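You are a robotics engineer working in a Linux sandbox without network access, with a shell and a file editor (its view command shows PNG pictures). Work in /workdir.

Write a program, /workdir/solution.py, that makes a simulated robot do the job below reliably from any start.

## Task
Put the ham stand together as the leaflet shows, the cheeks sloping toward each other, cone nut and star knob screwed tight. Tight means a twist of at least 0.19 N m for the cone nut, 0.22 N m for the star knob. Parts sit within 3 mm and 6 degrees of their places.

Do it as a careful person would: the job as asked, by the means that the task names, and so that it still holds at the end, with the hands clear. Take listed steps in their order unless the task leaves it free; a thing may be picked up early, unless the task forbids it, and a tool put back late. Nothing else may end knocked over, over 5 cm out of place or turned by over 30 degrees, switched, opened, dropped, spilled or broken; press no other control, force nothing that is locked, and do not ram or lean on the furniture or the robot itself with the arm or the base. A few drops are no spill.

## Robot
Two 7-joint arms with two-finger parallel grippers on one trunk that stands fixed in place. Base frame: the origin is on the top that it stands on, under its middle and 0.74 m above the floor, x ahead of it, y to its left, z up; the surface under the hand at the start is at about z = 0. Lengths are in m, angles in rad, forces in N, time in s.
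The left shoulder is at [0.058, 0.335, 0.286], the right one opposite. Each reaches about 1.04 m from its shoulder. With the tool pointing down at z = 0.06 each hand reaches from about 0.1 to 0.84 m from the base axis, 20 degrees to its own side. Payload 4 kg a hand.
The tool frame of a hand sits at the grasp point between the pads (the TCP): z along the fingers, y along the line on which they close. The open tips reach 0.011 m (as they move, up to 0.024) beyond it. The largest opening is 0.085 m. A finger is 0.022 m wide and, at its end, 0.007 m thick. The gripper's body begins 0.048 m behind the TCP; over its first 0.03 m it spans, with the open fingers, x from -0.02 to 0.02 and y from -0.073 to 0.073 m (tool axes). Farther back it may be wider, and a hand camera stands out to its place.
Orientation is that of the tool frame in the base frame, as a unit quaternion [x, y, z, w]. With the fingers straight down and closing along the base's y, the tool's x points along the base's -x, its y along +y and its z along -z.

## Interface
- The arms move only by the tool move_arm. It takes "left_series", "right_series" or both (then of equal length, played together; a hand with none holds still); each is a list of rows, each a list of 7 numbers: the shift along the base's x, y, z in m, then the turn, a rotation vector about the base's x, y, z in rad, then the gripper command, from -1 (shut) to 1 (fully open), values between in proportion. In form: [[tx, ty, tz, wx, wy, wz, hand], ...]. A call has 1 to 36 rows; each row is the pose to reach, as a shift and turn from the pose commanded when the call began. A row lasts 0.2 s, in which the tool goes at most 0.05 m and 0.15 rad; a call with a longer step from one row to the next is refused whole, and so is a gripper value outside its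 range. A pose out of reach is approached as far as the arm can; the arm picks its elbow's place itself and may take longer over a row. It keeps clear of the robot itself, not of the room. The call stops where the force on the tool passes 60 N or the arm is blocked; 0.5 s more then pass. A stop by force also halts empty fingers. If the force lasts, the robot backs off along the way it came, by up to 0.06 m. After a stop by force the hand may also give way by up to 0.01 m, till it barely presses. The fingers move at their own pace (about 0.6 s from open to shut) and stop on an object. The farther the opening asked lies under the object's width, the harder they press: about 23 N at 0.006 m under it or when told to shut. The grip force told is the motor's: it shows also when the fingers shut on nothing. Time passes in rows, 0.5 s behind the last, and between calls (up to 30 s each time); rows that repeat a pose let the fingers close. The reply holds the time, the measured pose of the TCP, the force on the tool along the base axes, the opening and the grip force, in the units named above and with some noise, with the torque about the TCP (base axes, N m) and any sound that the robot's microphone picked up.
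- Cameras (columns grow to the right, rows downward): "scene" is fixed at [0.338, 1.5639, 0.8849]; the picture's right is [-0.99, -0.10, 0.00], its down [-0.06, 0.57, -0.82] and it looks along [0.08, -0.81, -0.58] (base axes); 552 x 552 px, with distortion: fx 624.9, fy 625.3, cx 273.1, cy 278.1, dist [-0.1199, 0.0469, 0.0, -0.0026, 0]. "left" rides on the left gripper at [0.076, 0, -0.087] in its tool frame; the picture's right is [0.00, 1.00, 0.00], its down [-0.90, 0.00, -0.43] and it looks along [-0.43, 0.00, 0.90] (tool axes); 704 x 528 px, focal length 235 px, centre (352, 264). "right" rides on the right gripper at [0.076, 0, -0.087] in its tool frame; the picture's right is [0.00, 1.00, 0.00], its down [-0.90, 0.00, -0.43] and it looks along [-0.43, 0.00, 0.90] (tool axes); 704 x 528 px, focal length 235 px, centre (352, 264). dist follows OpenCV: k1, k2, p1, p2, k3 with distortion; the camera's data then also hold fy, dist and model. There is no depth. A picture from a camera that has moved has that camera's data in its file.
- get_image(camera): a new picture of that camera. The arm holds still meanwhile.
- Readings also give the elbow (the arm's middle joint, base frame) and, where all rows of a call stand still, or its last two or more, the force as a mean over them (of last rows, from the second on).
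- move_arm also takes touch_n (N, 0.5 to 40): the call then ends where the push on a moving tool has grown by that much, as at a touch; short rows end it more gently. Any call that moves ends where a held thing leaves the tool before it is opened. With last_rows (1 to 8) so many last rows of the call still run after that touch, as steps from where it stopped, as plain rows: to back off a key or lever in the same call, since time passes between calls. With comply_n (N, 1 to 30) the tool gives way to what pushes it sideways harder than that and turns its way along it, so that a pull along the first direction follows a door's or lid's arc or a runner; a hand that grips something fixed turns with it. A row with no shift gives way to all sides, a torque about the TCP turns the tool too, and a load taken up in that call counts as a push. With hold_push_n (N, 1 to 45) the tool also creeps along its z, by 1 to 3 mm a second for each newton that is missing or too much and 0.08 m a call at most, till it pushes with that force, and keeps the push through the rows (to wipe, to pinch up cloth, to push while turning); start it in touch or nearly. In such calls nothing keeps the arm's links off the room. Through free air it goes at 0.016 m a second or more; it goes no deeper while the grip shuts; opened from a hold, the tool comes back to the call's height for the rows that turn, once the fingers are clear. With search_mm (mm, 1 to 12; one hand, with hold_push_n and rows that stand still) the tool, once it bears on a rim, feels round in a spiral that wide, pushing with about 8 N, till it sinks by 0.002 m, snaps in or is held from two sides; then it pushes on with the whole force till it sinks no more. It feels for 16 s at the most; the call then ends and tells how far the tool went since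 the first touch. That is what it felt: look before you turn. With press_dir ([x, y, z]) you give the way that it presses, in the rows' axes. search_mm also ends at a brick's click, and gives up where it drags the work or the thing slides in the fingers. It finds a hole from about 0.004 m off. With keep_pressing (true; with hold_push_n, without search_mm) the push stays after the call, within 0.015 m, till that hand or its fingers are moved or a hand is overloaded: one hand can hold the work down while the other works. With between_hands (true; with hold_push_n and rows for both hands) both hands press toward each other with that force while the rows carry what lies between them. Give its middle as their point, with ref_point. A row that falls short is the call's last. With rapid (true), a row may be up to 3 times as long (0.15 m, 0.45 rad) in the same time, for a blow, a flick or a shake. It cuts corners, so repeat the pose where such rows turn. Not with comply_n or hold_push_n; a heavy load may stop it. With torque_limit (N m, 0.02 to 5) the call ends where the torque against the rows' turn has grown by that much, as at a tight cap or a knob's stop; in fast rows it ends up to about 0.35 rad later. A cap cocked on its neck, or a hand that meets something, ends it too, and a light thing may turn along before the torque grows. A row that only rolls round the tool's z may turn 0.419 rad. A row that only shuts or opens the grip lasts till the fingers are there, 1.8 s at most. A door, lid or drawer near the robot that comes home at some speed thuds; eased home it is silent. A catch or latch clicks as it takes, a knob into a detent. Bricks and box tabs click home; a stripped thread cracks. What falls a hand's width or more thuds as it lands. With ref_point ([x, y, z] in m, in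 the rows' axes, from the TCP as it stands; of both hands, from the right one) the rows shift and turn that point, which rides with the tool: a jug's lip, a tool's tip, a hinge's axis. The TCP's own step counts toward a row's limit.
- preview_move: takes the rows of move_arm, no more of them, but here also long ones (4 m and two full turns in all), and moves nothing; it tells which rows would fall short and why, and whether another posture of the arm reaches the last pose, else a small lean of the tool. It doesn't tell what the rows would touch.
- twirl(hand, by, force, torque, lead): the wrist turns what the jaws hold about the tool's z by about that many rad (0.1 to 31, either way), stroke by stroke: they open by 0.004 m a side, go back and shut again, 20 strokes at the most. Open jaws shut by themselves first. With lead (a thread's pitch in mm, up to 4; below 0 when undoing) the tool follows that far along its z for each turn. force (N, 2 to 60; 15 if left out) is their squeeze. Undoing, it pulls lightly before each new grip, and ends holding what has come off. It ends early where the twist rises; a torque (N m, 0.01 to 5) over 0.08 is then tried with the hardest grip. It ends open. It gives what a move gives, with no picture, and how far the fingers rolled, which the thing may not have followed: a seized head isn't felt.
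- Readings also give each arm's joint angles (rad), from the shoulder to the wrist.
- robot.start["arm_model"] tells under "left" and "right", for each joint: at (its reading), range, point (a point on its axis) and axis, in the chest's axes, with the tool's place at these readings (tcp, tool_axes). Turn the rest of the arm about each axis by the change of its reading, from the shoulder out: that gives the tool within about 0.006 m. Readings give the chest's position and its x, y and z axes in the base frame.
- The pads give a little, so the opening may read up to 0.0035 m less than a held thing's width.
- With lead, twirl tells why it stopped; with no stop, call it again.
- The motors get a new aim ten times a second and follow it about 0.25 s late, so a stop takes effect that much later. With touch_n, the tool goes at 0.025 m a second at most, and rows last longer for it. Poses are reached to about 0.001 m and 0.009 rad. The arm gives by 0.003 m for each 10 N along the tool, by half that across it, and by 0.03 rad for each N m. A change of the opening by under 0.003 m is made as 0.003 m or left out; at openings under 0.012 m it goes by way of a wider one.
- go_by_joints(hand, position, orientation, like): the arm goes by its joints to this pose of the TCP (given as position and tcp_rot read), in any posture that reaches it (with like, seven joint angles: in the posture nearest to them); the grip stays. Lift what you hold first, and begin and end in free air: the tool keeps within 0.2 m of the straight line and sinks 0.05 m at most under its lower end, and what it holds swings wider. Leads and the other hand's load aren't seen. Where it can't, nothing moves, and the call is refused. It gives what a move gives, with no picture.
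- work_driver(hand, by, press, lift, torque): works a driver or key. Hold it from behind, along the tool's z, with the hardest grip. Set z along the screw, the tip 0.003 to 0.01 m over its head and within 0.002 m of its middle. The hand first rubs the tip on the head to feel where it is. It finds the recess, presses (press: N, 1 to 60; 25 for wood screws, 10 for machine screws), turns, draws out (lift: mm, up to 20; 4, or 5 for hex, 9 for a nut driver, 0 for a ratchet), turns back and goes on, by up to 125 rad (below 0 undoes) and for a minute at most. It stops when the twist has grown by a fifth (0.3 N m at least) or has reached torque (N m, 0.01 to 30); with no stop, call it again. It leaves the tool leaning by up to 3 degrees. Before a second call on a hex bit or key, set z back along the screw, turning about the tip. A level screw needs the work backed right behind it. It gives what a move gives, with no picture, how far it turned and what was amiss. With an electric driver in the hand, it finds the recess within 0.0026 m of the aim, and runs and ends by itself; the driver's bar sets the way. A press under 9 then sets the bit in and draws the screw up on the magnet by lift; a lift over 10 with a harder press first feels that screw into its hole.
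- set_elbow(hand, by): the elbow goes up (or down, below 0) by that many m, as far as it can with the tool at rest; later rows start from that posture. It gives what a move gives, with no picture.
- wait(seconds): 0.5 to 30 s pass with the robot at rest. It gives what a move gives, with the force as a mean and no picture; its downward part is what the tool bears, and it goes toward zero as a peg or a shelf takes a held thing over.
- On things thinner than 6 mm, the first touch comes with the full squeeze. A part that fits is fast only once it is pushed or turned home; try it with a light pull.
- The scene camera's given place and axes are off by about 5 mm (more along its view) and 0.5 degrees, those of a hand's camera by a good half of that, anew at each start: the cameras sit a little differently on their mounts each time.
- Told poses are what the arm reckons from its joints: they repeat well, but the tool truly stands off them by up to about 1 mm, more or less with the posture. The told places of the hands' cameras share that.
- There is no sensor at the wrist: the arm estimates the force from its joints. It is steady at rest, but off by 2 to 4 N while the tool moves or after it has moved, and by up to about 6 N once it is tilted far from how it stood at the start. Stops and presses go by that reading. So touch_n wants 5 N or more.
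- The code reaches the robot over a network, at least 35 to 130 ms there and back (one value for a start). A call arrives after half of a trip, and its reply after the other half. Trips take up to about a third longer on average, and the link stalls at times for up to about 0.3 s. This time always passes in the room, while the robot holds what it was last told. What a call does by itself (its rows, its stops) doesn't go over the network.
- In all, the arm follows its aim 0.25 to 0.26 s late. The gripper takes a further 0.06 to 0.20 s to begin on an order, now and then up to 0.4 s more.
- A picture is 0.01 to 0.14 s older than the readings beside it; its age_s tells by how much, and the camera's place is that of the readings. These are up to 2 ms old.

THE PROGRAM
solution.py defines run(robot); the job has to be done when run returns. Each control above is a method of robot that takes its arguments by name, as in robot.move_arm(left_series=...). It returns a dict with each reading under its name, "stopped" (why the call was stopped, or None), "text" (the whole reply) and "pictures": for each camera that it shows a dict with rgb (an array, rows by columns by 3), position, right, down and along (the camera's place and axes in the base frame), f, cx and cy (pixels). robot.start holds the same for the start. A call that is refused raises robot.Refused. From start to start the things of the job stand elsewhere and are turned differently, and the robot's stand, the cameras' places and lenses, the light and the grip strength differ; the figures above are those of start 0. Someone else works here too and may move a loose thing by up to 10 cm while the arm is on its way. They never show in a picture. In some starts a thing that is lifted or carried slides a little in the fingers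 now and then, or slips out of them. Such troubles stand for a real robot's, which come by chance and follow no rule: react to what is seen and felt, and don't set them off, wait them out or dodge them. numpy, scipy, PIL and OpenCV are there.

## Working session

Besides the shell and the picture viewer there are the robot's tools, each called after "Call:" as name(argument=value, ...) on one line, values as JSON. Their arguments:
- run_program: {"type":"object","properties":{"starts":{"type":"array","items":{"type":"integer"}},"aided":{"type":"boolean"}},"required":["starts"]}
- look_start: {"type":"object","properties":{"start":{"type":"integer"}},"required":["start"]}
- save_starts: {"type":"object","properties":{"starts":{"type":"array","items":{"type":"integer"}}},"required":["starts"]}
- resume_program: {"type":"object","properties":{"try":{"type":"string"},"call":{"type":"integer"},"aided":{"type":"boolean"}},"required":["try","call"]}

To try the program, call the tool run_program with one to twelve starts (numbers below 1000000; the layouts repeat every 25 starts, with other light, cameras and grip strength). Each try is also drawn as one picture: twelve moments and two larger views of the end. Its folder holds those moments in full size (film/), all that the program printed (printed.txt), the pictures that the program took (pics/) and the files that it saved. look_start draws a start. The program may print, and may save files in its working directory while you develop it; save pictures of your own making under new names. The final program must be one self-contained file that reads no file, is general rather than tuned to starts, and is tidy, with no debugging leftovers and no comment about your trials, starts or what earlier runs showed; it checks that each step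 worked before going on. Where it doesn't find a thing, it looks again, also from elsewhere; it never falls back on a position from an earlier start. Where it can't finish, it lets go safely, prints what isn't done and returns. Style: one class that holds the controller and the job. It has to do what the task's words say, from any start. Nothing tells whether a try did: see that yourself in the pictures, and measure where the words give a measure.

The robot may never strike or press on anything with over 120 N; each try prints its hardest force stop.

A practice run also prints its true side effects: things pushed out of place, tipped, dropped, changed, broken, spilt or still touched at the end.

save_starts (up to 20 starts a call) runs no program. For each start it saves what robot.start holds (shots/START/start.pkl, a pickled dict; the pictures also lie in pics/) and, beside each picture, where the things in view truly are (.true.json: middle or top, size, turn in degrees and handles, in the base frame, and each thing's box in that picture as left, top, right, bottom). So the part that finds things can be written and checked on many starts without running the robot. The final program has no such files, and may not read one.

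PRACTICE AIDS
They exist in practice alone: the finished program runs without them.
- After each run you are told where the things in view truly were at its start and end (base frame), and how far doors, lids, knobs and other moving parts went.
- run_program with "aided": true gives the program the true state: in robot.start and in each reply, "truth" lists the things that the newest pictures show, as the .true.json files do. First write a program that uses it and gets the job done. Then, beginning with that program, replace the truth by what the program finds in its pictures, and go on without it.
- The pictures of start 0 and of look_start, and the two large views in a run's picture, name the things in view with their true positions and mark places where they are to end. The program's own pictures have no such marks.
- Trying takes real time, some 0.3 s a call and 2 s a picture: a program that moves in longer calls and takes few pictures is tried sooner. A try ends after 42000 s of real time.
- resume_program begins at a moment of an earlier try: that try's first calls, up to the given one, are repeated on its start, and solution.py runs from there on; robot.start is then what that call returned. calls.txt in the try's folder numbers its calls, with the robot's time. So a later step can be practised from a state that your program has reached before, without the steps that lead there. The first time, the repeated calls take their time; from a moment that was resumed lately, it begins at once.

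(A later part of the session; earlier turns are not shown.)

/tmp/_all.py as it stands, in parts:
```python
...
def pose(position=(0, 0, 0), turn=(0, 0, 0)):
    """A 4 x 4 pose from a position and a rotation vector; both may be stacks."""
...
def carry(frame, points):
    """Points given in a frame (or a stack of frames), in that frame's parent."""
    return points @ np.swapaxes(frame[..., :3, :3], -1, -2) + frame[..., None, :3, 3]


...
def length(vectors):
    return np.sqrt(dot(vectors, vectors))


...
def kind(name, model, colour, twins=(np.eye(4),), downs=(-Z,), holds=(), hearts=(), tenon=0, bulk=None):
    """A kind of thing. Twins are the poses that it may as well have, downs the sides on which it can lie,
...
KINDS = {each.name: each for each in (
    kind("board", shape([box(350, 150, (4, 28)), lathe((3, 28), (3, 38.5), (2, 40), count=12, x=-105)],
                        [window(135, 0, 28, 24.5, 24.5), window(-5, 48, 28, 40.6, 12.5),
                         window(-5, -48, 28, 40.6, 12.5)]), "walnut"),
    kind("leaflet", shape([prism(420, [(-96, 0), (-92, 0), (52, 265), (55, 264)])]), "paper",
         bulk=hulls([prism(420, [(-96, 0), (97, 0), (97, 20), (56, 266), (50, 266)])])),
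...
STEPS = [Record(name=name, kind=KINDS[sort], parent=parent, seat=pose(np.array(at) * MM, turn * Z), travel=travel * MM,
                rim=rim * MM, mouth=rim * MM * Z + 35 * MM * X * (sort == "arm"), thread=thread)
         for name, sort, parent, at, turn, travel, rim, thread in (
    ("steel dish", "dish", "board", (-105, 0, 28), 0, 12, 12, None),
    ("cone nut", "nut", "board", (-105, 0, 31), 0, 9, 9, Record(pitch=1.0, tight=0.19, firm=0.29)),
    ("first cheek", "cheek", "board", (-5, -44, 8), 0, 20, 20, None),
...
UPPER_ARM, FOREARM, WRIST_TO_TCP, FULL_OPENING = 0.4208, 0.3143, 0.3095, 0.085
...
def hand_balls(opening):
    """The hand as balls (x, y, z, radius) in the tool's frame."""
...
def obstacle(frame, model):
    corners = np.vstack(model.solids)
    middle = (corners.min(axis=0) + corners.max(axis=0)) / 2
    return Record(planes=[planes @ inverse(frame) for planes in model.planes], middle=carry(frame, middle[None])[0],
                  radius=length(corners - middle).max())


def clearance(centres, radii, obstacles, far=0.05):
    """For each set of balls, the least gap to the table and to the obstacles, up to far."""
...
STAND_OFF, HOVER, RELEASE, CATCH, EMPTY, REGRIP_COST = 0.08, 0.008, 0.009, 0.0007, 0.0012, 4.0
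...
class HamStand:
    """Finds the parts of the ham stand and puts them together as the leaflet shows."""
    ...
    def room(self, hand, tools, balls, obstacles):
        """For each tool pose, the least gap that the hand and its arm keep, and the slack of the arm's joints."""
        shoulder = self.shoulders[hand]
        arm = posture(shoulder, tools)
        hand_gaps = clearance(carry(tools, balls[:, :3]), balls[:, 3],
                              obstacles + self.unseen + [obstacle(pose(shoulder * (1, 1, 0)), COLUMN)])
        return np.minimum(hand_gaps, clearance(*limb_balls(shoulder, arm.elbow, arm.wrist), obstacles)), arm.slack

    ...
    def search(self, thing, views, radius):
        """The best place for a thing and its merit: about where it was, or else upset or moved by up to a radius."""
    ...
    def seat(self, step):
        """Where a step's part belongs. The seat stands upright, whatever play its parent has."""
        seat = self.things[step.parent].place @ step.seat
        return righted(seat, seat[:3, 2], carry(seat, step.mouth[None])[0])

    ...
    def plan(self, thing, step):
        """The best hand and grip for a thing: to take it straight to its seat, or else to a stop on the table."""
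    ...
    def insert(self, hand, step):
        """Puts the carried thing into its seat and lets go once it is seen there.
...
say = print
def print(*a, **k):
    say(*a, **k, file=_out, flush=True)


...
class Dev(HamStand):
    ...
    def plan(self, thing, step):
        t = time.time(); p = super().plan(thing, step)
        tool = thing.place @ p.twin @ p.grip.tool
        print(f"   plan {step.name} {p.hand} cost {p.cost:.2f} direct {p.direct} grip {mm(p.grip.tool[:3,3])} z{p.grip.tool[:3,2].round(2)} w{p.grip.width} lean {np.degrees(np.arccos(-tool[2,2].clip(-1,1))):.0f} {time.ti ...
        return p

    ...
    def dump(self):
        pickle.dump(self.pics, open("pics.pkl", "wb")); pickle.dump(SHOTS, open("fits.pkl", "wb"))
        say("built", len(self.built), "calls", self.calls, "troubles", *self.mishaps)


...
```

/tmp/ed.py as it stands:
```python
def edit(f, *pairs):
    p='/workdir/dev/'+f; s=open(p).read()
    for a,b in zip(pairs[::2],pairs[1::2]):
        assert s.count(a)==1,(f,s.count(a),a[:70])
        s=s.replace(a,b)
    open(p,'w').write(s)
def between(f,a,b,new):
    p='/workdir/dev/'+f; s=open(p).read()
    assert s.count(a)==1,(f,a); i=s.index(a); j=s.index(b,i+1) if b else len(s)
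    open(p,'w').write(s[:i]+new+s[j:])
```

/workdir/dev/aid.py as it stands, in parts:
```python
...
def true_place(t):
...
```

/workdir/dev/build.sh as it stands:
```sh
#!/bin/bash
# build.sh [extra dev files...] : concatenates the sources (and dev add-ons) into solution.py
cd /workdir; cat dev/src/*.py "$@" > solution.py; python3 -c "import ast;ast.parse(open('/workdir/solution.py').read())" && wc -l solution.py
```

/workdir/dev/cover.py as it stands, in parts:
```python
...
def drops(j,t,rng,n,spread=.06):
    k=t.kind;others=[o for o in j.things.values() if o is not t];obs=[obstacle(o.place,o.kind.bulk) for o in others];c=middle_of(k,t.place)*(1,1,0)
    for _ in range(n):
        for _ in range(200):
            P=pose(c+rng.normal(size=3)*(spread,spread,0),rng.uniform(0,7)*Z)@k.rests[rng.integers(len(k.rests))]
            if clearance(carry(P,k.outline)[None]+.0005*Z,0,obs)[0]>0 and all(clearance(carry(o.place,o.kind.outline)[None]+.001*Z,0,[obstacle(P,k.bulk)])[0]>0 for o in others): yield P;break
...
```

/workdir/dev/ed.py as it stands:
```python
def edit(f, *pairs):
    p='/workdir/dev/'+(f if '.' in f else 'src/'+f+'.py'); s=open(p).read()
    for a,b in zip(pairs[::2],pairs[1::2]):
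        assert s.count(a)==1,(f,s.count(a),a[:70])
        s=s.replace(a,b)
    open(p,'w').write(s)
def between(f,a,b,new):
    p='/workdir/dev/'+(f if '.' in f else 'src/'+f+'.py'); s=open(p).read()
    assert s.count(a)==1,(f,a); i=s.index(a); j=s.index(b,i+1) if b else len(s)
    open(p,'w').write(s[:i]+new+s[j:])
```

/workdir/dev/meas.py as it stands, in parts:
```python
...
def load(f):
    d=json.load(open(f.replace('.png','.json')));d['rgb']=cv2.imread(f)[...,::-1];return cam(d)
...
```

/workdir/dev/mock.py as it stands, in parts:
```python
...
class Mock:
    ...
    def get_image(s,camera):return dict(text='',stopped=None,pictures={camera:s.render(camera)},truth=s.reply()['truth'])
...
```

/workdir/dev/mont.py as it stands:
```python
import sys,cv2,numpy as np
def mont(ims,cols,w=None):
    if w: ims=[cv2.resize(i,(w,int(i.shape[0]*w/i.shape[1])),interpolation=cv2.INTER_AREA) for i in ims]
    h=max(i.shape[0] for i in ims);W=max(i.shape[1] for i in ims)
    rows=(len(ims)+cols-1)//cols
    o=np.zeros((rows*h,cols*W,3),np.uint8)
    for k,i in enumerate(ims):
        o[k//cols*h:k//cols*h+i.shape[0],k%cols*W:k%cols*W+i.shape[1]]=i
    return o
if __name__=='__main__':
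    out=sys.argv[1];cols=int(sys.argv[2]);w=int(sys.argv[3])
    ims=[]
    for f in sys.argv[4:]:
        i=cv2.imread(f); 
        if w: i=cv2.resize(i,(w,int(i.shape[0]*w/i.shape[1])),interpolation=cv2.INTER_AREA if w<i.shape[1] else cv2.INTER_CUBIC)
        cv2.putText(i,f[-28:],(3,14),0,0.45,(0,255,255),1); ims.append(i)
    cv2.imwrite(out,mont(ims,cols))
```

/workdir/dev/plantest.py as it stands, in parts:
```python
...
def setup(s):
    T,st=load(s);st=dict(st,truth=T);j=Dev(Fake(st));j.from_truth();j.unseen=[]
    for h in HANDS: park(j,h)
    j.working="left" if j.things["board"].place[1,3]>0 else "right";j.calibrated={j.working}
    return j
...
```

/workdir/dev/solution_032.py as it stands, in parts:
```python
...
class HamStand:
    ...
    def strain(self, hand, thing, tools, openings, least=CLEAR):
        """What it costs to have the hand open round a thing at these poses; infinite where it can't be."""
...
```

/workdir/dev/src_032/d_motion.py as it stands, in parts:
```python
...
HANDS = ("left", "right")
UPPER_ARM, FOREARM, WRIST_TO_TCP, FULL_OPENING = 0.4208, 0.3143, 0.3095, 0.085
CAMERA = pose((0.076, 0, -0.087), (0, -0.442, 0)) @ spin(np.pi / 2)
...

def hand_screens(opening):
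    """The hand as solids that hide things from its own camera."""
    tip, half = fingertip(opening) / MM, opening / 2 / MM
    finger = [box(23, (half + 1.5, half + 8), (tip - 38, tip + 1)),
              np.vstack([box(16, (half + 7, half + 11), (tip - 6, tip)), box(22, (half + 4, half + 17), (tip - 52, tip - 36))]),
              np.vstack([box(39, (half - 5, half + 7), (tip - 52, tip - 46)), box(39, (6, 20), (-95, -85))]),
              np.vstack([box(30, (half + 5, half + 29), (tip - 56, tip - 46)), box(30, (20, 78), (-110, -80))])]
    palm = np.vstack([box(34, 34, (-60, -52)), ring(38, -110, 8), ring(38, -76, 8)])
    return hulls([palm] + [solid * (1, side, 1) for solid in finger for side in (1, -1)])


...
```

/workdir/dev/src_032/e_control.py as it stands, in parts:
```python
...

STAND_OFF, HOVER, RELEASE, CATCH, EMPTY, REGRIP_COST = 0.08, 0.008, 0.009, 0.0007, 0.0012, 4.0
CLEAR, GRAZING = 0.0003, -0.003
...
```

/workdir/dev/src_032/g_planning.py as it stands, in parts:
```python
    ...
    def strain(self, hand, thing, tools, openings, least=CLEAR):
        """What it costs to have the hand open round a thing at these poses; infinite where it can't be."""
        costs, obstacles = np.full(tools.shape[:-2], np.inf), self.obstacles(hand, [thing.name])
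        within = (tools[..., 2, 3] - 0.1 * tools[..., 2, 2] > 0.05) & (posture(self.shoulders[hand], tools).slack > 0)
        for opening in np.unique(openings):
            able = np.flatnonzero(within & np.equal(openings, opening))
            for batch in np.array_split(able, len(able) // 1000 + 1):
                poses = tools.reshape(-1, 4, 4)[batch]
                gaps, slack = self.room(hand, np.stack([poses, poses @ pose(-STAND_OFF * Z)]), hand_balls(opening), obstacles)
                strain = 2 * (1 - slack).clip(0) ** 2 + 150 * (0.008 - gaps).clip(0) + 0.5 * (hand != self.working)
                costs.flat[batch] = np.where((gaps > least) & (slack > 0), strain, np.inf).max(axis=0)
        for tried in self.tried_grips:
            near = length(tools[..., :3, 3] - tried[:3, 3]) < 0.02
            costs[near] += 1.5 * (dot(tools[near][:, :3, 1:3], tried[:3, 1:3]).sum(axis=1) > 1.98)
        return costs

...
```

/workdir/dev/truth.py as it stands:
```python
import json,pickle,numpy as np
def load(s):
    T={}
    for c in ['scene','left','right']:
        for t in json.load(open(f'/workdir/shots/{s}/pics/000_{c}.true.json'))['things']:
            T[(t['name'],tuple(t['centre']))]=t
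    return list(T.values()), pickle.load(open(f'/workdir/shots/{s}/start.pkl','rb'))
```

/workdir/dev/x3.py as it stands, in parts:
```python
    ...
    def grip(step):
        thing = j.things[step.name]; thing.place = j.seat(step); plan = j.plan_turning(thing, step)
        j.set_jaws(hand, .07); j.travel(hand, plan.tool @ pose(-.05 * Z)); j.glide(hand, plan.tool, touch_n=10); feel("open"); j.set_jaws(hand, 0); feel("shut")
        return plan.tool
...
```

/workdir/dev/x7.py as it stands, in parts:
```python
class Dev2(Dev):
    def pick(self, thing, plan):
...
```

```bash
cd /workdir && cut -c1-260 runs/034_start226/log.txt; python3 - <<'E'
import json,glob,re
import numpy as np
fs=sorted(glob.glob('/workdir/runs/034_start226/pics/*_right.json'),key=lambda f:int(re.search(r'(\d+)_right',f).group(1)))
for f in fs[:30]:
    d=json.load(open(f));print(f[-15:],d['position'],np.round(d['along'],2))
E
```

```text
    seek board v3 r0.80 merit 0.63 err [-3.3 2.0 1.9] tilt 1/0 dyaw 1 #0 1.8s
    calibrate 6 [0.2 1.3 7.0] [-0.32  0.12 -0.12] err [2.1 -0.4 2.4] tilt 0/0 dyaw 0
    seek leaflet v6 r0.60 merit 0.75 err [16.6 11.7 4.0] tilt 1/0 dyaw 0 #1 2.1s
    track leaflet 0.69/1 moved [-2.8 -0.7 -4.2] [-0.5  0.7  0. ] err [15.4 12.2 -0.5] tilt 0/0 dyaw 0 #2
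    seek block v6 r0.80 merit 0.88 err [1.1 -0.5 0.3] tilt 0/0 dyaw -0 #3 2.0s
    track block 0.80/1 moved [0.0 0.1 -0.3] [ 0.2 -0.2  0. ] err [1.1 -0.5 0.0] tilt 0/0 dyaw -0 #4
    seek holder v6 r0.80 merit 0.99 err [1.6 -0.6 0.9] tilt 0/0 dyaw -0 #5 1.8s
    track holder 0.84/1 moved [0.2 -0.7 -0.9] [ 0.  -0.1  0.1] err [1.7 -1.3 0.0] tilt 0/0 dyaw -0 #6
    seek post v6 r0.80 merit 0.76 err [1.1 0.6 0.2] tilt 0/0 dyaw -1 #7 1.9s
    track post 0.75/1 moved [0.2 0.0 -0.2] [-0.  -0.1 -0.1] err [1.1 0.6 0.0] tilt 0/0 dyaw -1 #8
    seek arm v6 r0.80 merit 0.73 err [1.4 0.4 0.8] tilt 0/0 dyaw -0 #9 1.8s
    track arm 0.78/1 moved [-0.3 0.1 -0.8] [-0.2 -0.  -0.1] err [1.1 0.5 0.0] tilt 0/0 dyaw -0 #10
    seek hoof rest v6 r0.80 merit 0.54 err [1.5 -0.0 0.6] tilt 0/0 dyaw -0 #11 2.4s
    track hoof rest 0.70/1 moved [0.1 -0.0 0.2] [-0. -0.  0.] err [1.6 -0.1 0.8] tilt 0/0 dyaw -0 #12
    seek first cheek v6 r0.80 merit 0.87 err [2.1 0.3 1.6] tilt 0/0 dyaw 0 #13 2.0s
    track first cheek 0.73/1 moved [0.5 -0.1 -1.9] [-0.   0.2  0.2] err [2.8 0.3 -0.2] tilt 0/0 dyaw 0 #14
    seek second cheek v6 r0.80 merit 0.81 err [2.0 -0.6 0.7] tilt 0/0 dyaw -0 #15 1.8s
    track second cheek 0.80/1 moved [0.5 -0.2 -0.9] [ 0.  -0.1  0.1] err [2.4 -0.8 -0.2] tilt 0/0 dyaw -0 #16
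    seek steel dish v6 r0.80 merit 0.82 err [2.0 0.1 1.7] tilt 0/0 dyaw 0 #17 1.7s
    track steel dish 0.76/1 moved [0.5 -0.9 -1.6] [0.2 0.  0. ] err [2.4 -0.8 0.1] tilt 0/0 dyaw 0 #18
    seek cone nut v6 r0.80 merit 0.58 err [2.0 -0.5 -0.7] tilt 90/90 dyaw 0 #19 1.6s
    track cone nut 0.63/1 moved [0.0 0.1 -0.1] [0.  0.  0.3] err [2.0 -0.4 -0.8] tilt 90/90 dyaw 0 #20
    seek star knob v6 r0.80 merit 0.56 err [1.5 -0.6 0.4] tilt 0/0 dyaw 0 #21 1.8s
    track star knob 0.64/1 moved [-0.2 0.1 -0.4] [ 0.  -0.   0.1] err [1.2 -0.4 0.0] tilt 0/0 dyaw 0 #22
===== steel dish call 39 t 76.4
   locate steel dish 39
    calibrate 6 [1.0 1.3 9.7] [-0.23  0.03 -0.04] err [1.7 -0.4 0.1] tilt 0/0 dyaw 0
    regain steel dish merit 0.80 moved [-1.2 0.7 -1.2] 0.3deg err [1.2 -0.2 -1.1] tilt 0/0 dyaw 0 #23 0.8s
    track steel dish 0.64/1 moved [-0.1 -0.1 -0.1] [-0.2  0.2  0. ] err [1.1 -0.3 0.1] tilt 0/0 dyaw 0 #24
   inspect steel dish False False [221.6 -310.2 -26.1] 0.0deg
   plan steel dish right cost 8.04 direct False grip [47.7 0.0 29.4] z[-0.42  0.   -0.91] w0.0035 lean 25 0.2s
   believed board [ 0.4687 -0.2914 -0.0019] z[-0.003  0.002  1.   ] yaw -119.62 err [1.7 -0.4 0.1] tilt 0/0 dyaw 0
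   believed leaflet [ 0.2745 -0.5807  0.    ] z[-0. -0.  1.] yaw 129.03 err [15.4 12.2 -0.5] tilt 0/0 dyaw 0
   believed block [ 0.2381 -0.1805  0.    ] z[0. 0. 1.] yaw 127.70 err [1.1 -0.5 0.0] tilt 0/0 dyaw -0
   believed holder [ 0.6877 -0.6163  0.    ] z[0. 0. 1.] yaw -45.06 err [1.7 -1.3 0.0] tilt 0/0 dyaw -0
   believed post [0.1681 0.0246 0.    ] z[ 0. -0.  1.] yaw -31.65 err [1.1 0.6 0.0] tilt 0/0 dyaw -1
   believed arm [0.2571 0.0185 0.    ] z[ 0. -0.  1.] yaw -124.44 err [1.1 0.5 0.0] tilt 0/0 dyaw -0
   believed hoof rest [ 0.2046 -0.1371  0.0108] z[-0.001  0.     1.   ] yaw -52.00 err [1.6 -0.1 0.8] tilt 0/0 dyaw -0
   believed first cheek [ 0.7328 -0.3437 -0.0005] z[0. 0. 1.] yaw -53.51 err [2.8 0.3 -0.2] tilt 0/0 dyaw 0
   believed second cheek [ 0.6674 -0.4368 -0.0005] z[ 0. -0.  1.] yaw -108.03 err [2.4 -0.8 -0.2] tilt 0/0 dyaw -0
   believed steel dish [ 0.7421 -0.5103  0.    ] z[-0. -0.  1.] yaw -121.08 err [1.1 -0.3 0.1] tilt 0/0 dyaw 0
   believed cone nut [ 0.4945 -0.5718  0.0132] z[-0.229  0.973 -0.   ] yaw -75.99 err [2.0 -0.4 -0.8] tilt 90/90 dyaw 0
   believed star knob [ 0.1372 -0.2294  0.    ] z[0. 0. 1.] yaw -152.99 err [1.2 -0.4 0.0] tilt 0/0 dyaw 0
  [81] move_arm {} [716.7 -500.5 104.8] F [-1.3, 1.3, 0.4] T [-0.29, -0.05, 0.14] w 0.0601 0.0 
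  [82] set_elbow {'hand': 'right', 'by': 0.3} [716.0 -501.1 104.6] F [-1.1, 0.5, 0.1] T [-0.04, -0.01, 0.26] w 0.0601 0.1 right hand out of reach, approached as far as the arm can: row 1
  [83] move_arm {} [719.3 -464.2 190.4] F [-1.6, 0.6, 0.2] T [-0.14, -0.11, 0.11] w 0.0605 0.0 
  [84] move_arm {} [722.2 -431.0 100.7] F [-1.5, 1.5, 0.2] T [-0.16, -0.08, 0.28] w 0.0601 0.1 
  [85] move_arm {} [722.9 -431.5 102.5] F [-1.9, 0.4, -0.4] T [-0.16, -0.05, 0.29] w 0.0601 0.1 
    track steel dish 0.79/1 moved [0.5 0.4 -0.0] [ 0.   0.  -0.4] err [1.6 0.1 0.1] tilt 0/0 dyaw 0 #25
  [87] move_arm {} [722.9 -431.5 102.4] F [-1.8, 0.4, -0.4] T [-0.14, -0.05, 0.3] w 0.0147 0.1 
  [88] move_arm {} [725.3 -438.3 83.6] F [-2.0, 0.0, 0.6] T [-0.01, -0.31, 0.38] w 0.0147 0.0 
  [89] move_arm {'touch_n': 10} [731.6 -464.0 29.3] F [-1.9, 0.8, -0.2] T [-0.21, -0.09, 0.49] w 0.0147 0.0 
  [90] move_arm {} [731.8 -464.2 31.5] F [-2.0, 1.0, 2.0] T [-0.41, -0.23, 0.15] w 0.0077 25.9 
  [91] move_arm {} [731.1 -462.9 73.1] F [-1.7, 1.3, -0.9] T [-0.18, -0.04, 0.22] w 0.0048 23.6 
/000_right.json [0.3946, -0.588, 0.3399] [ 0.43 -0.   -0.9 ]
/018_right.json [0.4605, -0.3568, 0.4412] [ 0.01  0.17 -0.99]
/023_right.json [0.7967, -0.2431, 0.4146] [-0.14  0.   -0.99]
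/028_right.json [0.3274, -0.1177, 0.4147] [ 0.    0.15 -0.99]
/035_right.json [0.2242, -0.701, 0.4151] [ 0.14  0.   -0.99]
/041_right.json [-0.1256, -0.4948, 0.4344] [ 0.37  0.33 -0.87]
/051_right.json [0.5106, 0.1799, 0.4145] [-0.   -0.14 -0.99]
/055_right.json [0.4696, -0.2559, 0.2871] [ 0.01 -0.15 -0.99]
/061_right.json [0.47, -0.4607, 0.2238] [ 0.    0.68 -0.73]
/070_right.json [0.3624, -0.1647, 0.2254] [ 0.43 -0.51 -0.74]
/079_right.json [0.3331, -0.3888, 0.2244] [ 0.55  0.39 -0.74]
/084_right.json [0.5769, -0.1652, 0.2268] [-0.42 -0.51 -0.75]
/090_right.json [0.6501, -0.3251, 0.2101] [-0.72  0.14 -0.68]
/096_right.json [0.7797, -0.5082, 0.2111] [-0.17 -0.01 -0.99]
/102_right.json [0.6601, -0.548, 0.1927] [ 0.4   0.18 -0.9 ]
/109_right.json [0.7891, -0.3783, 0.1804] [-0.33 -0.47 -0.82]
```

```bash
cd /workdir && cat > solution.py <<'E'
def run(robot):
    s = robot.start
    print({k: s[k] for k in s if k.startswith("right_")}); print(s.get("stopped")); print(s.get("text", "")[:900])
    for cam in ("scene", "right"):
        r = robot.get_image(camera=cam)
        print([t for t in r.get("truth", []) if t["name"] in ("side cheek", "steel dish")])
E
sed -n 72,86p runs/033_start226/calls.txt
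```

```text
72 167.4 s move_arm
73 170.4 s move_arm
74 171.5 s move_arm
75 171.6 s get_image
76 173.3 s move_arm
77 174.7 s move_arm
78 177.6 s move_arm
79 178.8 s move_arm
80 181.8 s move_arm
81 183.4 s move_arm
82 186.9 s move_arm
83 187.9 s move_arm
84 188.0 s get_image
85 189.2 s move_arm
86 190.7 s move_arm
```

Call:
resume_program(try="033_start226", call=78, aided=true)

```text
start 226: the program ran to its end; ended at 178 s after 2 calls; force stops 0; side effects: ham cheek1 on the floor; picture: runs/035_start226/film.png
truly, at the start (base frame, m): ham stand board middle [0.467, -0.291, 0.02], turned -120.0 degrees; stand post middle [0.167, 0.024, 0.1], turned 59.0 degrees; stand arm middle [0.256, 0.018, 0.009], turned -124.0 degrees; hoof rest middle [0.203, -0.137, 0.049], turned 128.0 degrees; side cheek middle [0.665, -0.436, 0.039], turned 72.0 degrees; side cheek middle [0.73, -0.344, 0.039], turned 126.0 degrees; steel dish middle [0.741, -0.51, 0.008], turned -159.0 degrees; cone nut middle [0.488, -0.552, 0.014], turned 103.0 degrees; star knob middle [0.136, -0.229, 0.014], turned -33.0 degrees; leaflet middle [0.275, -0.58, 0.133], turned 129.0 degrees; parts block middle [0.237, -0.18, 0.013], turned 128.0 degrees; cheek holder middle [0.686, -0.615, 0.013], turned 135.0 degrees
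truly, at the end (base frame, m): ham stand board middle [0.467, -0.291, 0.02], turned -120.0 degrees; stand post middle [0.167, 0.024, 0.1], turned 59.0 degrees; stand arm middle [0.256, 0.018, 0.009], turned -124.0 degrees; hoof rest middle [0.203, -0.137, 0.049], turned 128.0 degrees; side cheek middle [0.665, -0.436, 0.039], turned 72.0 degrees; side cheek middle [0.794, -0.293, 0.015], turned 140.0 degrees; steel dish middle [0.741, -0.51, 0.008], turned -159.0 degrees; cone nut middle [0.488, -0.552, 0.014], turned 103.0 degrees; star knob middle [0.136, -0.229, 0.014], turned -33.0 degrees; cheek holder middle [0.686, -0.615, 0.013], turned 135.0 degrees
{'right_position': [0.7395, -0.4607, 0.0467], 'right_tcp_rot': [0.977, 0.049, 0.015, 0.207], 'right_wrist_force': [-1.5, 0.1, -0.3], 'right_wrist_torque': [-0.12, 0.03, 0.24], 'right_gripper_width': 0.0147, 'right_grasp_force': 0.0, 'right_joint angles': [0.077, 1.133, 0.237, 0.894, 0.225, 1.077, 0.019], 'right_elbow': [0.441, -0.3072, 0.4628]}
stopped in row 6 (right hand): the force on the tool changed by as much as was asked; the commanded pose now lies on the row's line, as far along as the tool got
clock: 177.6
left_position: [0.1727, 0.7342, 0.4195]
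left_tcp_rot: [0.796, 0.605, -0.002, -0.003]
left_wrist_force: [-2.0, -1.0, -0.7]
left_wrist_torque: [0.24, -0.19, -0.02]
left_gripper_width: 0.0851
left_grasp_force: 0.1
left_joint angles: [-0.885, 0.276, 0.6, 1.211, -0.148, 1.698, 0.147]
left_elbow: [0.13, 0.425, 0.6899]
right_position: [0.7395, -0.4607, 0.0467]
right_tcp_rot: [0.977, 0.049, 0.015, 0.207]
right_wrist_force: [-1.5, 0.1, -0.3]
right_wrist_torque: [-0.12, 0.03, 0.24]
right_gripper_width: 0.0147
right_grasp_force: 0.0
right_joint angles: [0.077, 1.133, 0.237, 0.894, 0.225, 1.077, 0.019]
right_elbow: [0.441, -0.3072, 0.4628]
right joints allow a turn about the tool's z of: [3.491, -3.316]
chest position: [-0.0001, -0.0001, 0.2859]
chest axes: [[1.0, 0.0, 0.0], [0.0, 1.0, 0.0], [0.0, 0.0, 1.0]]
stopped in row 6 (right hand): the force on the tool changed by as much as was 
[{'name': 'side cheek', 'centre': [0.665, -0.436, 0.039], 'size': [0.052, 0.032, 0.078], 'yaw': 72.0, 'tilt': 0, 'foot_top_z': [0.0, 0.078]}, {'name': 'side cheek', 'centre': [0.761, -0.32, 0.024], 'size': [0.052, 0.032, 0.078], 'yaw': 127.0, 'tilt': 71, 'foot_top_z': [-0.003, 0.052]}, {'name': 'steel dish', 'centre': [0.741, -0.51, 0.008], 'size': [0.092, 0.092, 0.016], 'yaw': -159.0, 'tilt': 0, 'foot_top_z': [0.0, 0.016]}]
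[{'name': 'side cheek', 'centre': [0.665, -0.436, 0.039], 'size': [0.052, 0.032, 0.078], 'yaw': 72.0, 'tilt': 0, 'foot_top_z': [0.0, 0.078]}, {'name': 'side cheek', 'centre': [0.785, -0.299, 0.024], 'size': [0.052, 0.032, 0.078], 'yaw': 138.0, 'tilt': 136, 'foot_top_z': [-0.019, 0.066]}, {'name': 'steel dish', 'centre': [0.741, -0.51, 0.008], 'size': [0.092, 0.092, 0.016], 'yaw': -159.0, 'tilt': 0, 'foot_top_z': [0.0, 0.016]}]
```

```bash
cd /workdir && cat dev/lib.py dev/st.py; dev/build.sh dev/aid.py; cat > /tmp/t1.py <<'E'
import sys; sys.path.insert(0,'/workdir/dev')
from lib import *
import pickle
tool=pose([0.7395,-0.4607,0.0467],Rotation.from_quat([0.977,0.049,0.015,0.207]).as_rotvec())
d=pickle.load(open('/workdir/runs/034_start226/pick.pkl','rb'))
bel=d['things']['first cheek'][1]
true=true_place({'name':'side cheek','centre':[0.73,-0.344,0.039],'yaw':126.0,'tilt':0})
for nm,p in(('believed',bel),('true',true)):
    ob=[obstacle(pose(Z)@p,KINDS['cheek'].bulk)]
    b=hand_balls(0.015)
    offs=np.arange(-0.065,0.021,0.005)
    tools=pose(Z)@tool@pose(np.outer(offs,Z))
    print(nm,dict(zip((offs*1000).round().astype(int).tolist(),(1000*clearance(carry(tools,b[:,:3]),b[:,3],ob)).round(1).tolist())))
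E
python3 /tmp/t1.py
```

```text
import glob,sys,os
for f in sorted(glob.glob('/workdir/dev/src/*.py')):
    pass
_src=''.join(open(f).read() for f in sorted(glob.glob('/workdir/dev/src/*.py')))+open('/workdir/dev/aid.py').read()
open('/tmp/_all.py','w').write(_src)
exec(compile(_src,'/tmp/_all.py','exec'))
from mont import mont
def rundir(n): return glob.glob(f'/workdir/runs/{n:03d}_*' if isinstance(n,int) else f'/workdir/runs/{n[0]:03d}_start{n[1]}')[0]
class Pic(dict):
    def __missing__(s,k):
        if k!='rgb':raise KeyError(k)
        s['rgb']=cv2.imread(s['file'])[...,::-1];return s['rgb']
def pics(n):
    F=sorted(glob.glob(rundir(n)+'/pics/*.png'),key=lambda f:int(os.path.basename(f).split('_')[0]));P=pickle.load(open(rundir(n)+'/pics.pkl','rb'))
    return [Pic(p,file=f) for p,f in zip(P,F[len(F)-len(P):])]
def pic(n,call): return min(pics(n),key=lambda p:abs(p['call']-call))
def saved(n,name='state'): return Record(**pickle.load(open(rundir(n)+f'/{name}.pkl','rb')))
def tool_of(p):
    h=p['camera'];return pose(p['state'][h+'_position'],Rotation.from_quat(p['state'][h+'_tcp_rot']).as_rotvec())
def view_of(p,mounts=None):
    v=make_view(p)
    v.mount=p.get('mount',np.eye(4)).copy() if mounts is None else mounts[p['camera']];v.held={};v.aim=None
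    if p['camera'] in HANDS: v.screens=[(tool_of(p),hand_screens(p['state'][p['camera']+'_gripper_width']),0.0007)]
    return v
def show(ims,cols,f='/workdir/v/a.png'): cv2.imwrite(f,mont(ims,cols))
from lib import *
import lib
def job(run,call):
    """The job as it stood at a saved advance, with the arms as in the next picture."""
    d=rundir(run);P=[p for p in pics(run) if p['call']>=call][0]
    class R: Refused=OSError; start=dict(pickle.load(open('/workdir/shots/%d/start.pkl'%(run[1]%25),'rb')),**P['state'])
    j=Dev(R);j.restore(f'{d}/s{call}.pkl');j.state=R.start
    for n,q in P['things'].items(): j.things[n].place=q
    return j
1951 solution.py
believed {-65: 22.7, -60: 22.5, -55: 21.2, -50: 17.3, -45: 18.9, -40: 15.2, -35: 11.3, -30: 13.1, -25: 9.4, -20: 5.3, -15: 7.1, -10: 3.3, -5: -0.7, 0: 1.1, 5: 2.9, 10: 4.6, 15: 6.4, 20: 8.2}
true {-65: 22.2, -60: 19.6, -55: 20.6, -50: 16.2, -45: 16.0, -40: 14.7, -35: 11.5, -30: 12.5, -25: 8.7, -20: 6.9, -15: 7.2, -10: 2.8, -5: 0.9, 0: 2.6, 5: 4.4, 10: 6.2, 15: 8.0, 20: 9.3}
```

```bash
cd /workdir
cp dev/solution_032.py solution.py; cat dev/plantest.py; echo ------; cat dev/chain.py; echo ------; cat dev/cover.py; echo -----; sed -n 1,200p dev/mock.py | head -40
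```

```text
import sys;sys.path.insert(0,'/workdir/dev')
from lib import *
import lib
from truth import load
class Fake:
    def __init__(s,st): s.start=st;s.st=dict(st);s.n=0
    def move_arm(s,**a):
        for h in HANDS:
            if h+'_series' in a:
                R=np.array(a[h+'_series']);r=R[-1];s.n+=len(R)
                D=np.vstack([np.zeros(7),R]);assert len(R)<=36 and length(np.diff(D[:,:3],axis=0)).max()<.05
                T=pose(s.st[h+'_position'],(Rotation.from_rotvec(r[3:6])*Rotation.from_quat(s.st[h+'_tcp_rot'])).as_rotvec());T[:3,3]+=r[:3]
                s.st.update({h+'_position':T[:3,3],h+'_tcp_rot':Rotation.from_matrix(T[:3,:3]).as_quat(),h+'_gripper_width':(r[6]+1)*.0425,
                  h+'_elbow':posture(np.array([.06,.33 if h=='left' else -.33,.286]),T).elbow})
        return dict(s.st,text='',stopped=None)
    def set_elbow(s,**a): return dict(s.st,text='',stopped=None)
    def get_image(s,camera): return dict(text='',stopped=None,pictures=s.start['pictures'])
def put(j,hand,T):
    j.state=dict(j.state);j.state[hand+'_position']=T[:3,3];j.state[hand+'_tcp_rot']=Rotation.from_matrix(T[:3,:3]).as_quat();j.state[hand+'_elbow']=posture(j.shoulders[hand],T).elbow
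def park(j,h): put(j,h,from_polar(j.shoulders[h],np.array([[1.3 if h=='left' else -1.3,.35,.42,0,0,0]]))[0])
def setup(s):
    T,st=load(s);st=dict(st,truth=T);j=Dev(Fake(st));j.from_truth();j.unseen=[]
    for h in HANDS: park(j,h)
    j.working="left" if j.things["board"].place[1,3]>0 else "right";j.calibrated={j.working}
    return j
if __name__=='__main__':
  for s in map(int,sys.argv[1:]) if len(sys.argv)>1 else range(25):
    j=setup(s);out=[];t0=time.time()
    for step in STEPS:
        if step.name not in j.things or step.parent not in j.things: out.append(step.kind.name+':?');continue
        t=j.things[step.name];txt=step.kind.name+':'
        for k in range(4):
            p=HamStand.plan(j,t,step)
            if not np.isfinite(p.cost): txt+='FAIL';break
            T=t.place@p.twin@p.grip.tool
            txt+=f"{p.hand[0]}{p.cost:.0f}/{np.degrees(np.arccos(-T[2,2].clip(-1,1))):.0f}"
            if p.direct:break
            stops,rest,_=j.stops(t,step)
            c=j.grip_costs(p.hand,t,[p.grip],stops,True)[...,0].min(1)+rest
            if not np.isfinite(c.min()): txt+='ROUGH';c=rest
            t.place=stops[c.argmin()];txt+='>'
        t.place=j.seat(step)
        if step.thread:
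            p=j.plan_turning(t,step);txt+=f"~{p.hand[0]}{p.cost:.1f}/{np.degrees(np.arccos(-p.tool[2,2].clip(-1,1))):.0f}"
        out.append(txt)
    say(s,' '.join(out),f'{time.time()-t0:.0f}s')
------
"""chain.py LAYOUT...: can every part be brought to its seat from each of its rests, on free spots?"""
from lib import *
from truth import load
def setup(n):
    T,s=load(n)
    class R: start=dict(s,truth=T)
    j=Dev(R);j.from_truth();j.unseen=[];rng=np.random.default_rng(0);out=[]
    for k,name in (('knob','star knob'),('hoof','hoof rest')): j.things.setdefault(name,Record(name=name,kind=KINDS[k],place=pose((.3,.05+.1*(k=='hoof'),0))))
    j.working=j.nearer_hand(j.things['board'].place[:3,3]);o=HANDS[j.working=='left']
    t=from_polar(j.shoulders[o],np.array([[1.3 if o=='left' else -1.3,.42,.42,0,0,0]]))[0]
    j.state.update({o+'_position':t[:3,3],o+'_tcp_rot':Rotation.from_matrix(t[:3,:3]).as_quat(),o+'_elbow':posture(j.shoulders[o],t).elbow})
    return j
if __name__=='__main__':
  for n in map(int,sys.argv[1:]):
    j=setup(n);rng=np.random.default_rng(0);out=[]
    for step in STEPS:
        th=j.things[step.name];spots=j.free_spots(th)
        for i,rest in enumerate(step.kind.rests):
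            th.place=pose(spots[rng.integers(3)],rng.uniform(0,7)*Z)@rest;p=HamStand.plan(j,th,step)
            if p.cost>15 or p.grip.cost>8: out.append(f"{step.name}/{i}:{p.cost:.0f}{'R'*bool(p.grip.cost>8)}")
        th.place=j.seat(step);j.built[step.name]=th
    say(n,*out,flush=True)
------
"""How often can a dropped part not be gripped? cover.py N"""
from plantest import *
def drops(j,t,rng,n,spread=.06):
    k=t.kind;others=[o for o in j.things.values() if o is not t];obs=[obstacle(o.place,o.kind.bulk) for o in others];c=middle_of(k,t.place)*(1,1,0)
    for _ in range(n):
        for _ in range(200):
            P=pose(c+rng.normal(size=3)*(spread,spread,0),rng.uniform(0,7)*Z)@k.rests[rng.integers(len(k.rests))]
            if clearance(carry(P,k.outline)[None]+.0005*Z,0,obs)[0]>0 and all(clearance(carry(o.place,o.kind.outline)[None]+.001*Z,0,[obstacle(P,k.bulk)])[0]>0 for o in others): yield P;break
def grippable(j,t):
    if min(j.grip_costs(h,t,t.kind.grips,t.place).min() for h in HANDS)<np.inf: return 'nominal'
    if r:=j.rough_grips(t):
        T=t.place@np.array([g.tool for g in r])
        if min(j.strain(h,t,T,[g.opening for g in r]).min() for h in HANDS)<np.inf: return 'rough'
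    return 'none'
if __name__=='__main__':
    import collections;C=collections.defaultdict(collections.Counter);bad=[]
    for s in range(25):
        j=setup(s);rng=np.random.default_rng(s)
        for step in STEPS:
            if step.name not in j.things: continue
            t=j.things[step.name];home=t.place
            for P in list(drops(j,t,rng,int(sys.argv[1]))):
                t.place=P;r=grippable(j,t);C[step.kind.name][r]+=1
                if r=='none': bad.append((s,step.name,{n:o.place for n,o in j.things.items()}))
            t.place=j.seat(step) if step.parent in j.things else home
    for k,c in C.items(): say(k,dict(c))
    pickle.dump(bad,open('/tmp/bad.pkl','wb'))
    for s,n,W in bad: m=middle_of(KINDS[[x.kind.name for x in STEPS if x.name==n][0]],W[n]);say(s,n,m.round(2),f"r{min(length(m[:2]-(.058,y)) for y in (.335,-.335)):.2f} up{W[n][2,2]:.1f}",end=' | ')
-----
"""Crude offline stand-in for the robot: only for finding errors in the code. mock.py LAYOUT [slip rate] [seed]"""
import sys;sys.path.insert(0,'/workdir/dev')
from lib import *
import lib
from truth import load
INV={v:k for k,v in TRUE_KINDS.items()}
def rgb_of(m):
    w,g,l=np.add(MATERIALS[m][0],(0.02,0.015,4.8));mid=l-g/3
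    return np.exp([mid+w/2,mid+g,mid-w/2])-6
_c=carry(spin(np.arange(33)*np.pi/16),np.array([(29,0,0),(46,0,13.7),(43.5,0,16.2),(28,0,3)]))
DISH=hulls([lathe((29,0),(28,3),count=32)]+[np.vstack(p) for p in zip(_c,_c[1:])])
class Mock:
    class Refused(Exception):pass
    def __init__(s,layout,slip,seed):
        T,st=load(layout);s.rng=np.random.default_rng(seed);s.slip=slip;s.st={k:v for k,v in st.items() if k!='pictures'};s.pic0=st['pictures']
        s.W=[Record(kind=KINDS[TRUE_KINDS[t['name']]],place=true_place(t)) for t in T if t['name'] in TRUE_KINDS]
        have=[w.kind.name for w in s.W]
        for k,p in(('knob',(.3,0.05,0)),('hoof',(.35,.15,0))):
            if k not in have:s.W.append(Record(kind=KINDS[k],place=pose(p)))
        for w in s.W:
            if w.kind.name=='board':w.place[2,3]=0
        s.T={h:pose(st[h+'_position'],Rotation.from_quat(st[h+'_tcp_rot']).as_rotvec()) for h in HANDS};s.w={h:.085 for h in HANDS};s.held={h:None for h in HANDS}
        s.start=s.reply();s.start['pictures']={c:s.render(c) for c in('scene',)+HANDS}
    def get(s,n):return [w for w in s.W if w.kind.name==n][0]
    def reply(s,stopped=None,text=''):
        for h in HANDS:
            T=s.T[h];s.st.update({h+'_position':T[:3,3].copy(),h+'_tcp_rot':Rotation.from_matrix(T[:3,:3]).as_quat(),h+'_gripper_width':s.w[h],
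              h+'_elbow':posture(np.array([.06,.33 if h=='left' else -.33,.286]),T).elbow})
        s.st['truth']=[dict(name=INV[w.kind.name],centre=carry(w.place,w.kind.middle[None])[0],yaw=np.degrees(heading(w.place[:3,0])),tilt=round(np.degrees(np.arccos(w.place[2,2].clip(-1,1))))) for w in s.W]
        return dict(s.st,text=text,stopped=stopped)
    def render(s,c):
        p=dict(s.pic0[c],dist=None)
        if c in HANDS:
            E=s.T[c]@CAMERA;p.update(position=E[:3,3],right=E[:3,0],down=E[:3,1],along=E[:3,2])
        v=make_view(p);H,W=v.rgb.shape[:2];im=np.zeros((H,W,3),np.float32)+rgb_of('table');D=np.full((H,W),9.,np.float32)
        items=[(w.place,DISH if w.kind.name=='dish' else w.kind.model,w.kind.colour,w.kind) for w in s.W]
        if c in HANDS:items.append((s.T[c],hand_screens(s.w[c]),'black',None))
        for frame,m,col,kind in items:
            L=inverse(v.told)@frame
            for corners,planes in zip(m.solids,m.planes):
```

```bash
cd /workdir && cat > dev/sweep.py <<'E'
"""sweep.py N: least gap to other things along the approach of the planned grip, with each part moved about by chance"""
from plantest import *
from cover import drops
import collections
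rows=[];t0=time.time()
for s in range(25):
    j=setup(s);rng=np.random.default_rng(s)
    for step in STEPS:
        if step.name not in j.things or step.parent not in j.things: continue
        t=j.things[step.name];home=t.place
        for P in [home,*drops(j,t,rng,int(sys.argv[1]))]:
            t.place=P;p=HamStand.plan(j,t,step);gap=(np.nan,np.nan);who=''
            if np.isfinite(p.cost):
                T=P@p.twin@p.grip.tool;b=hand_balls(p.grip.opening);tools=pose(Z)@T@pose(np.outer(np.arange(-.08,.001,.002),Z));C=carry(tools,b[:,:3])
                wide=length(b[:,:2])+b[:,3]>.061
                G={n:(clearance(C[:,wide],b[wide,3],[obstacle(pose(Z)@o.place,o.kind.bulk)]).min(),clearance(C[:,~wide],b[~wide,3],[obstacle(pose(Z)@o.place,o.kind.bulk)]).min()) for n,o in j.things.items() if o is not t}
                who=min(G,key=lambda n:min(G[n]));gap=np.min(list(G.values()),axis=0)
            rows.append((s,step.name,P is home,p.cost,bool(p.direct),p.grip.cost>8,*gap,who))
        t.place=j.seat(step);j.built[step.name]=t
pickle.dump(rows,open(sys.argv[2],'wb'))
for home in (True,False):
    R=[r for r in rows if r[2]==home];W=np.array([r[6] for r in R]);F=np.array([r[7] for r in R])
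    say('home' if home else 'moved',len(R),'none',sum(not np.isfinite(r[3]) for r in R),'rough',sum(r[5] for r in R),'direct',sum(r[4] for r in R),'wide<0,2,4',[(W<g).sum() for g in(0,.002,.004)],'rest<0,2,4',[(F<g).sum() for g in(0,.002,.004)])
say([(r[0],r[1],r[8],round(r[6]*1000,1),round(r[7]*1000,1)) for r in rows if min(r[6:8])<.002]);say(time.time()-t0)
E
cd dev && cp -r src /tmp/src_old && (timeout 560 python3 sweep.py 2 /tmp/sw_old.pkl; echo done)
```

```text
doneTraceback (most recent call last):
  File "/workdir/dev/sweep.py", line 7, in <module>
    j=setup(s);rng=np.random.default_rng(s)
  File "/workdir/dev/plantest.py", line 22, in setup
    T,st=load(s);st=dict(st,truth=T);j=Dev(Fake(st));j.from_truth();j.unseen=[]
                                       ~~~^^^^^^^^^^
  File "/tmp/_all.py", line 1815, in __init__
    super().__init__(robot)
    ~~~~~~~~~~~~~~~~^^^^^^^
  File "/tmp/_all.py", line 818, in __init__
    self.troubles = (RuntimeError, LookupError, robot.Refused)
                                                ^^^^^^^^^^^^^
AttributeError: 'Fake' object has no attribute 'Refused'
```

```bash
cd /workdir/dev && sed -i 's/^class Fake:/class Fake:\n    Refused=OSError/' plantest.py && sed -i 's/^    class R: start=/    class R: Refused=OSError; start=/' chain.py && (timeout 570 python3 sweep.py 2 /tmp/sw_old.pkl; echo done)
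```

```text
home 199 none 1 rough 3 direct 171 wide<0,2,4 [np.int64(2), np.int64(5), np.int64(7)] rest<0,2,4 [np.int64(0), np.int64(2), np.int64(10)]
moved 398 none 8 rough 55 direct 224 wide<0,2,4 [np.int64(5), np.int64(6), np.int64(9)] rest<0,2,4 [np.int64(1), np.int64(6), np.int64(18)]
[(1, 'steel dish', 'holder', np.float64(18.7), np.float64(1.7)), (3, 'cone nut', 'first cheek', np.float64(0.5), np.float64(15.1)), (4, 'cone nut', 'second cheek', np.float64(15.9), np.float64(-0.1)), (5, 'cone nut', 'board', np.float64(-7.8), np.float64(3.0)), (5, 'star knob', 'board', np.float64(1.0), np.float64(14.6)), (6, 'first cheek', 'second cheek', np.float64(1.2), np.float64(1.9)), (10, 'second cheek', 'holder', np.float64(-1.6), np.float64(1.6)), (13, 'steel dish', 'holder', np.float64(4.0), np.float64(0.3)), (13, 'second cheek', 'holder', np.float64(-1.8), np.float64(24.6)), (15, 'steel dish', 'post', np.float64(-1.3), np.float64(1.8)), (15, 'first cheek', 'holder', np.float64(1.2), np.float64(24.8)), (16, 'steel dish', 'first cheek', np.float64(-1.5), np.float64(3.0)), (19, 'cone nut', 'first cheek', np.float64(-5.7), np.float64(18.2)), (20, 'steel dish', 'board', np.float64(7.4), np.float64(0.8)), (20, 'post', 'second cheek', np.float64(-1.4), np.float64(9.3)), (22, 'first cheek', 'board', np.float64(10.1), np.float64(0.9))]
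527.8780789375305
done
```

```bash
cd /workdir/dev && python3 - <<'E'
from ed import *
edit('d_motion','''def hand_screens(opening):''','''def swept(balls):
    """The hand's balls, and behind its widest ones the space that they sweep on the way in, with a margin."""
    widest = balls[length(balls[:, :2]) + balls[:, 3] > 0.061]
    return np.vstack([balls, *[widest + (0, 0, -back, 0.003) for back in np.arange(0.005, STAND_OFF, 0.01)]])


def hand_screens(opening):''',
'''UPPER_ARM, FOREARM, WRIST_TO_TCP, FULL_OPENING = 0.4208, 0.3143, 0.3095, 0.085''','''UPPER_ARM, FOREARM, WRIST_TO_TCP, FULL_OPENING, STAND_OFF = 0.4208, 0.3143, 0.3095, 0.085, 0.08''')
edit('e_control','STAND_OFF, HOVER, RELEASE, CATCH, EMPTY, REGRIP_COST = 0.08, 0.008,','HOVER, RELEASE, CATCH, EMPTY, REGRIP_COST = 0.008,')
edit('g_planning','''        """What it costs to have the hand open round a thing at these poses; infinite where it can't be."""''',
'''        """What it costs to bring the open hand round a thing at these poses and back; infinite where it can't be."""''',
'''                gaps, slack = self.room(hand, np.stack([poses, poses @ pose(-STAND_OFF * Z)]), hand_balls(opening), obstacles)
''','''                gaps, slack = np.stack([self.room(hand, poses, swept(hand_balls(opening)), obstacles),
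                                        self.room(hand, poses @ pose(-STAND_OFF * Z), hand_balls(FULL_OPENING), obstacles)], 1)
''')
E
sed -i 's/say(\[(r\[0\],r\[1\],r\[8\],round(r\[6\]\*1000,1),round(r\[7\]\*1000,1))/say([(r[0],r[1],r[8],round(float(r[6])*1000,1),round(float(r[7])*1000,1))/' sweep.py
python3 sweep.py 2 /tmp/sw_new.pkl
```

```text
Still running in the background as job /tmp/bash_jobs.1000/04b46aab2de2 (pid 12998).
```

```bash
cd /workdir; J=/tmp/bash_jobs.1000/04b46aab2de2; cat $J/rc $J/stdout $J/stderr; ps aux | grep sweep.py | grep -v grep; diff -r /tmp/src_old dev/src; cmp solution.py dev/solution_032.py && echo "solution.py is the tested version"
```

```text
diff -r /tmp/src_old/d_motion.py dev/src/d_motion.py
6c6
< UPPER_ARM, FOREARM, WRIST_TO_TCP, FULL_OPENING = 0.4208, 0.3143, 0.3095, 0.085
---
> UPPER_ARM, FOREARM, WRIST_TO_TCP, FULL_OPENING, STAND_OFF = 0.4208, 0.3143, 0.3095, 0.085, 0.08
115a116,121
> 
> 
> def swept(balls):
>     """The hand's balls, and behind its widest ones the space that they sweep on the way in, with a margin."""
>     widest = balls[length(balls[:, :2]) + balls[:, 3] > 0.061]
>     return np.vstack([balls, *[widest + (0, 0, -back, 0.003) for back in np.arange(0.005, STAND_OFF, 0.01)]])
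diff -r /tmp/src_old/e_control.py dev/src/e_control.py
5c5
< STAND_OFF, HOVER, RELEASE, CATCH, EMPTY, REGRIP_COST = 0.08, 0.008, 0.009, 0.0007, 0.0012, 4.0
---
> HOVER, RELEASE, CATCH, EMPTY, REGRIP_COST = 0.008, 0.009, 0.0007, 0.0012, 4.0
diff -r /tmp/src_old/g_planning.py dev/src/g_planning.py
5c5
<         """What it costs to have the hand open round a thing at these poses; infinite where it can't be."""
---
>         """What it costs to bring the open hand round a thing at these poses and back; infinite where it can't be."""
12c12,13
<                 gaps, slack = self.room(hand, np.stack([poses, poses @ pose(-STAND_OFF * Z)]), hand_balls(opening), obstacles)
---
>                 gaps, slack = np.stack([self.room(hand, poses, swept(hand_balls(opening)), obstacles),
>                                         self.room(hand, poses @ pose(-STAND_OFF * Z), hand_balls(FULL_OPENING), obstacles)], 1)
solution.py is the tested versioncat: /tmp/bash_jobs.1000/04b46aab2de2/rc: No such file or directory
```

```bash
cd /workdir && J=/tmp/bash_jobs.1000/04b46aab2de2; cat $J/stdout $J/stderr; python3 - <<'E'
import pickle,numpy as np
a,b=(pickle.load(open(f'/tmp/sw_{n}.pkl','rb')) for n in('old','new'))
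for x,y in zip(a,b):
    if not (abs(x[3]-y[3])<1.0 or x[3]==y[3]) or x[4]!=y[4]: print(x[0],x[1],'home' if x[2] else 'moved',f'{x[3]:.1f}{"D"*x[4]}{"R"*bool(x[5])} gap {1000*x[6]:.1f} {x[8]} -> {y[3]:.1f}{"D"*y[4]}{"R"*bool(y[5])} gap {1000*y[6]:.1f}')
E
```

```text
home 199 none 1 rough 4 direct 169 wide<0,2,4 [np.int64(0), np.int64(2), np.int64(4)] rest<0,2,4 [np.int64(0), np.int64(3), np.int64(10)]
moved 398 none 8 rough 56 direct 226 wide<0,2,4 [np.int64(0), np.int64(0), np.int64(3)] rest<0,2,4 [np.int64(1), np.int64(6), np.int64(17)]
[(1, 'steel dish', 'holder', 18.7, 1.7), (4, 'cone nut', 'second cheek', 15.9, -0.1), (6, 'first cheek', 'second cheek', 1.2, 1.9), (10, 'second cheek', 'leaflet', 5.3, 0.8), (13, 'steel dish', 'holder', 4.0, 0.3), (15, 'steel dish', 'board', 7.4, 1.8), (15, 'first cheek', 'holder', 1.2, 24.8), (20, 'steel dish', 'board', 7.4, 0.8), (22, 'first cheek', 'board', 10.1, 0.9), (23, 'steel dish', 'cone nut', 15.3, 1.1)]
926.4746851921082
1 first cheek moved 4.6 gap 2.1 board -> 5.9 gap 2.1
3 cone nut home 4.6D gap 0.5 first cheek -> 16.4R gap 18.0
5 cone nut home 2.3D gap -7.8 board -> 6.2 gap 18.3
6 first cheek moved 6.6 gap 35.1 holder -> 6.6D gap 35.1
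6 hoof rest moved 17.7 gap 50.0 board -> 20.3 gap 50.0
8 second cheek moved 12.2 gap 15.2 leaflet -> 16.5R gap 50.0
9 second cheek moved 12.0 gap 50.0 board -> 13.3 gap 50.0
10 second cheek moved 5.8 gap -1.6 holder -> 8.5D gap 5.3
13 second cheek moved 6.1 gap -1.8 holder -> 10.7 gap 18.5
17 first cheek moved 10.0 gap 25.4 holder -> 15.0 gap 14.9
19 cone nut home 6.4 gap -5.7 first cheek -> 7.7 gap 11.4
19 hoof rest moved 7.1 gap 50.0 board -> 10.0 gap 50.0<stdin>:4: RuntimeWarning: invalid value encountered in scalar subtract
```

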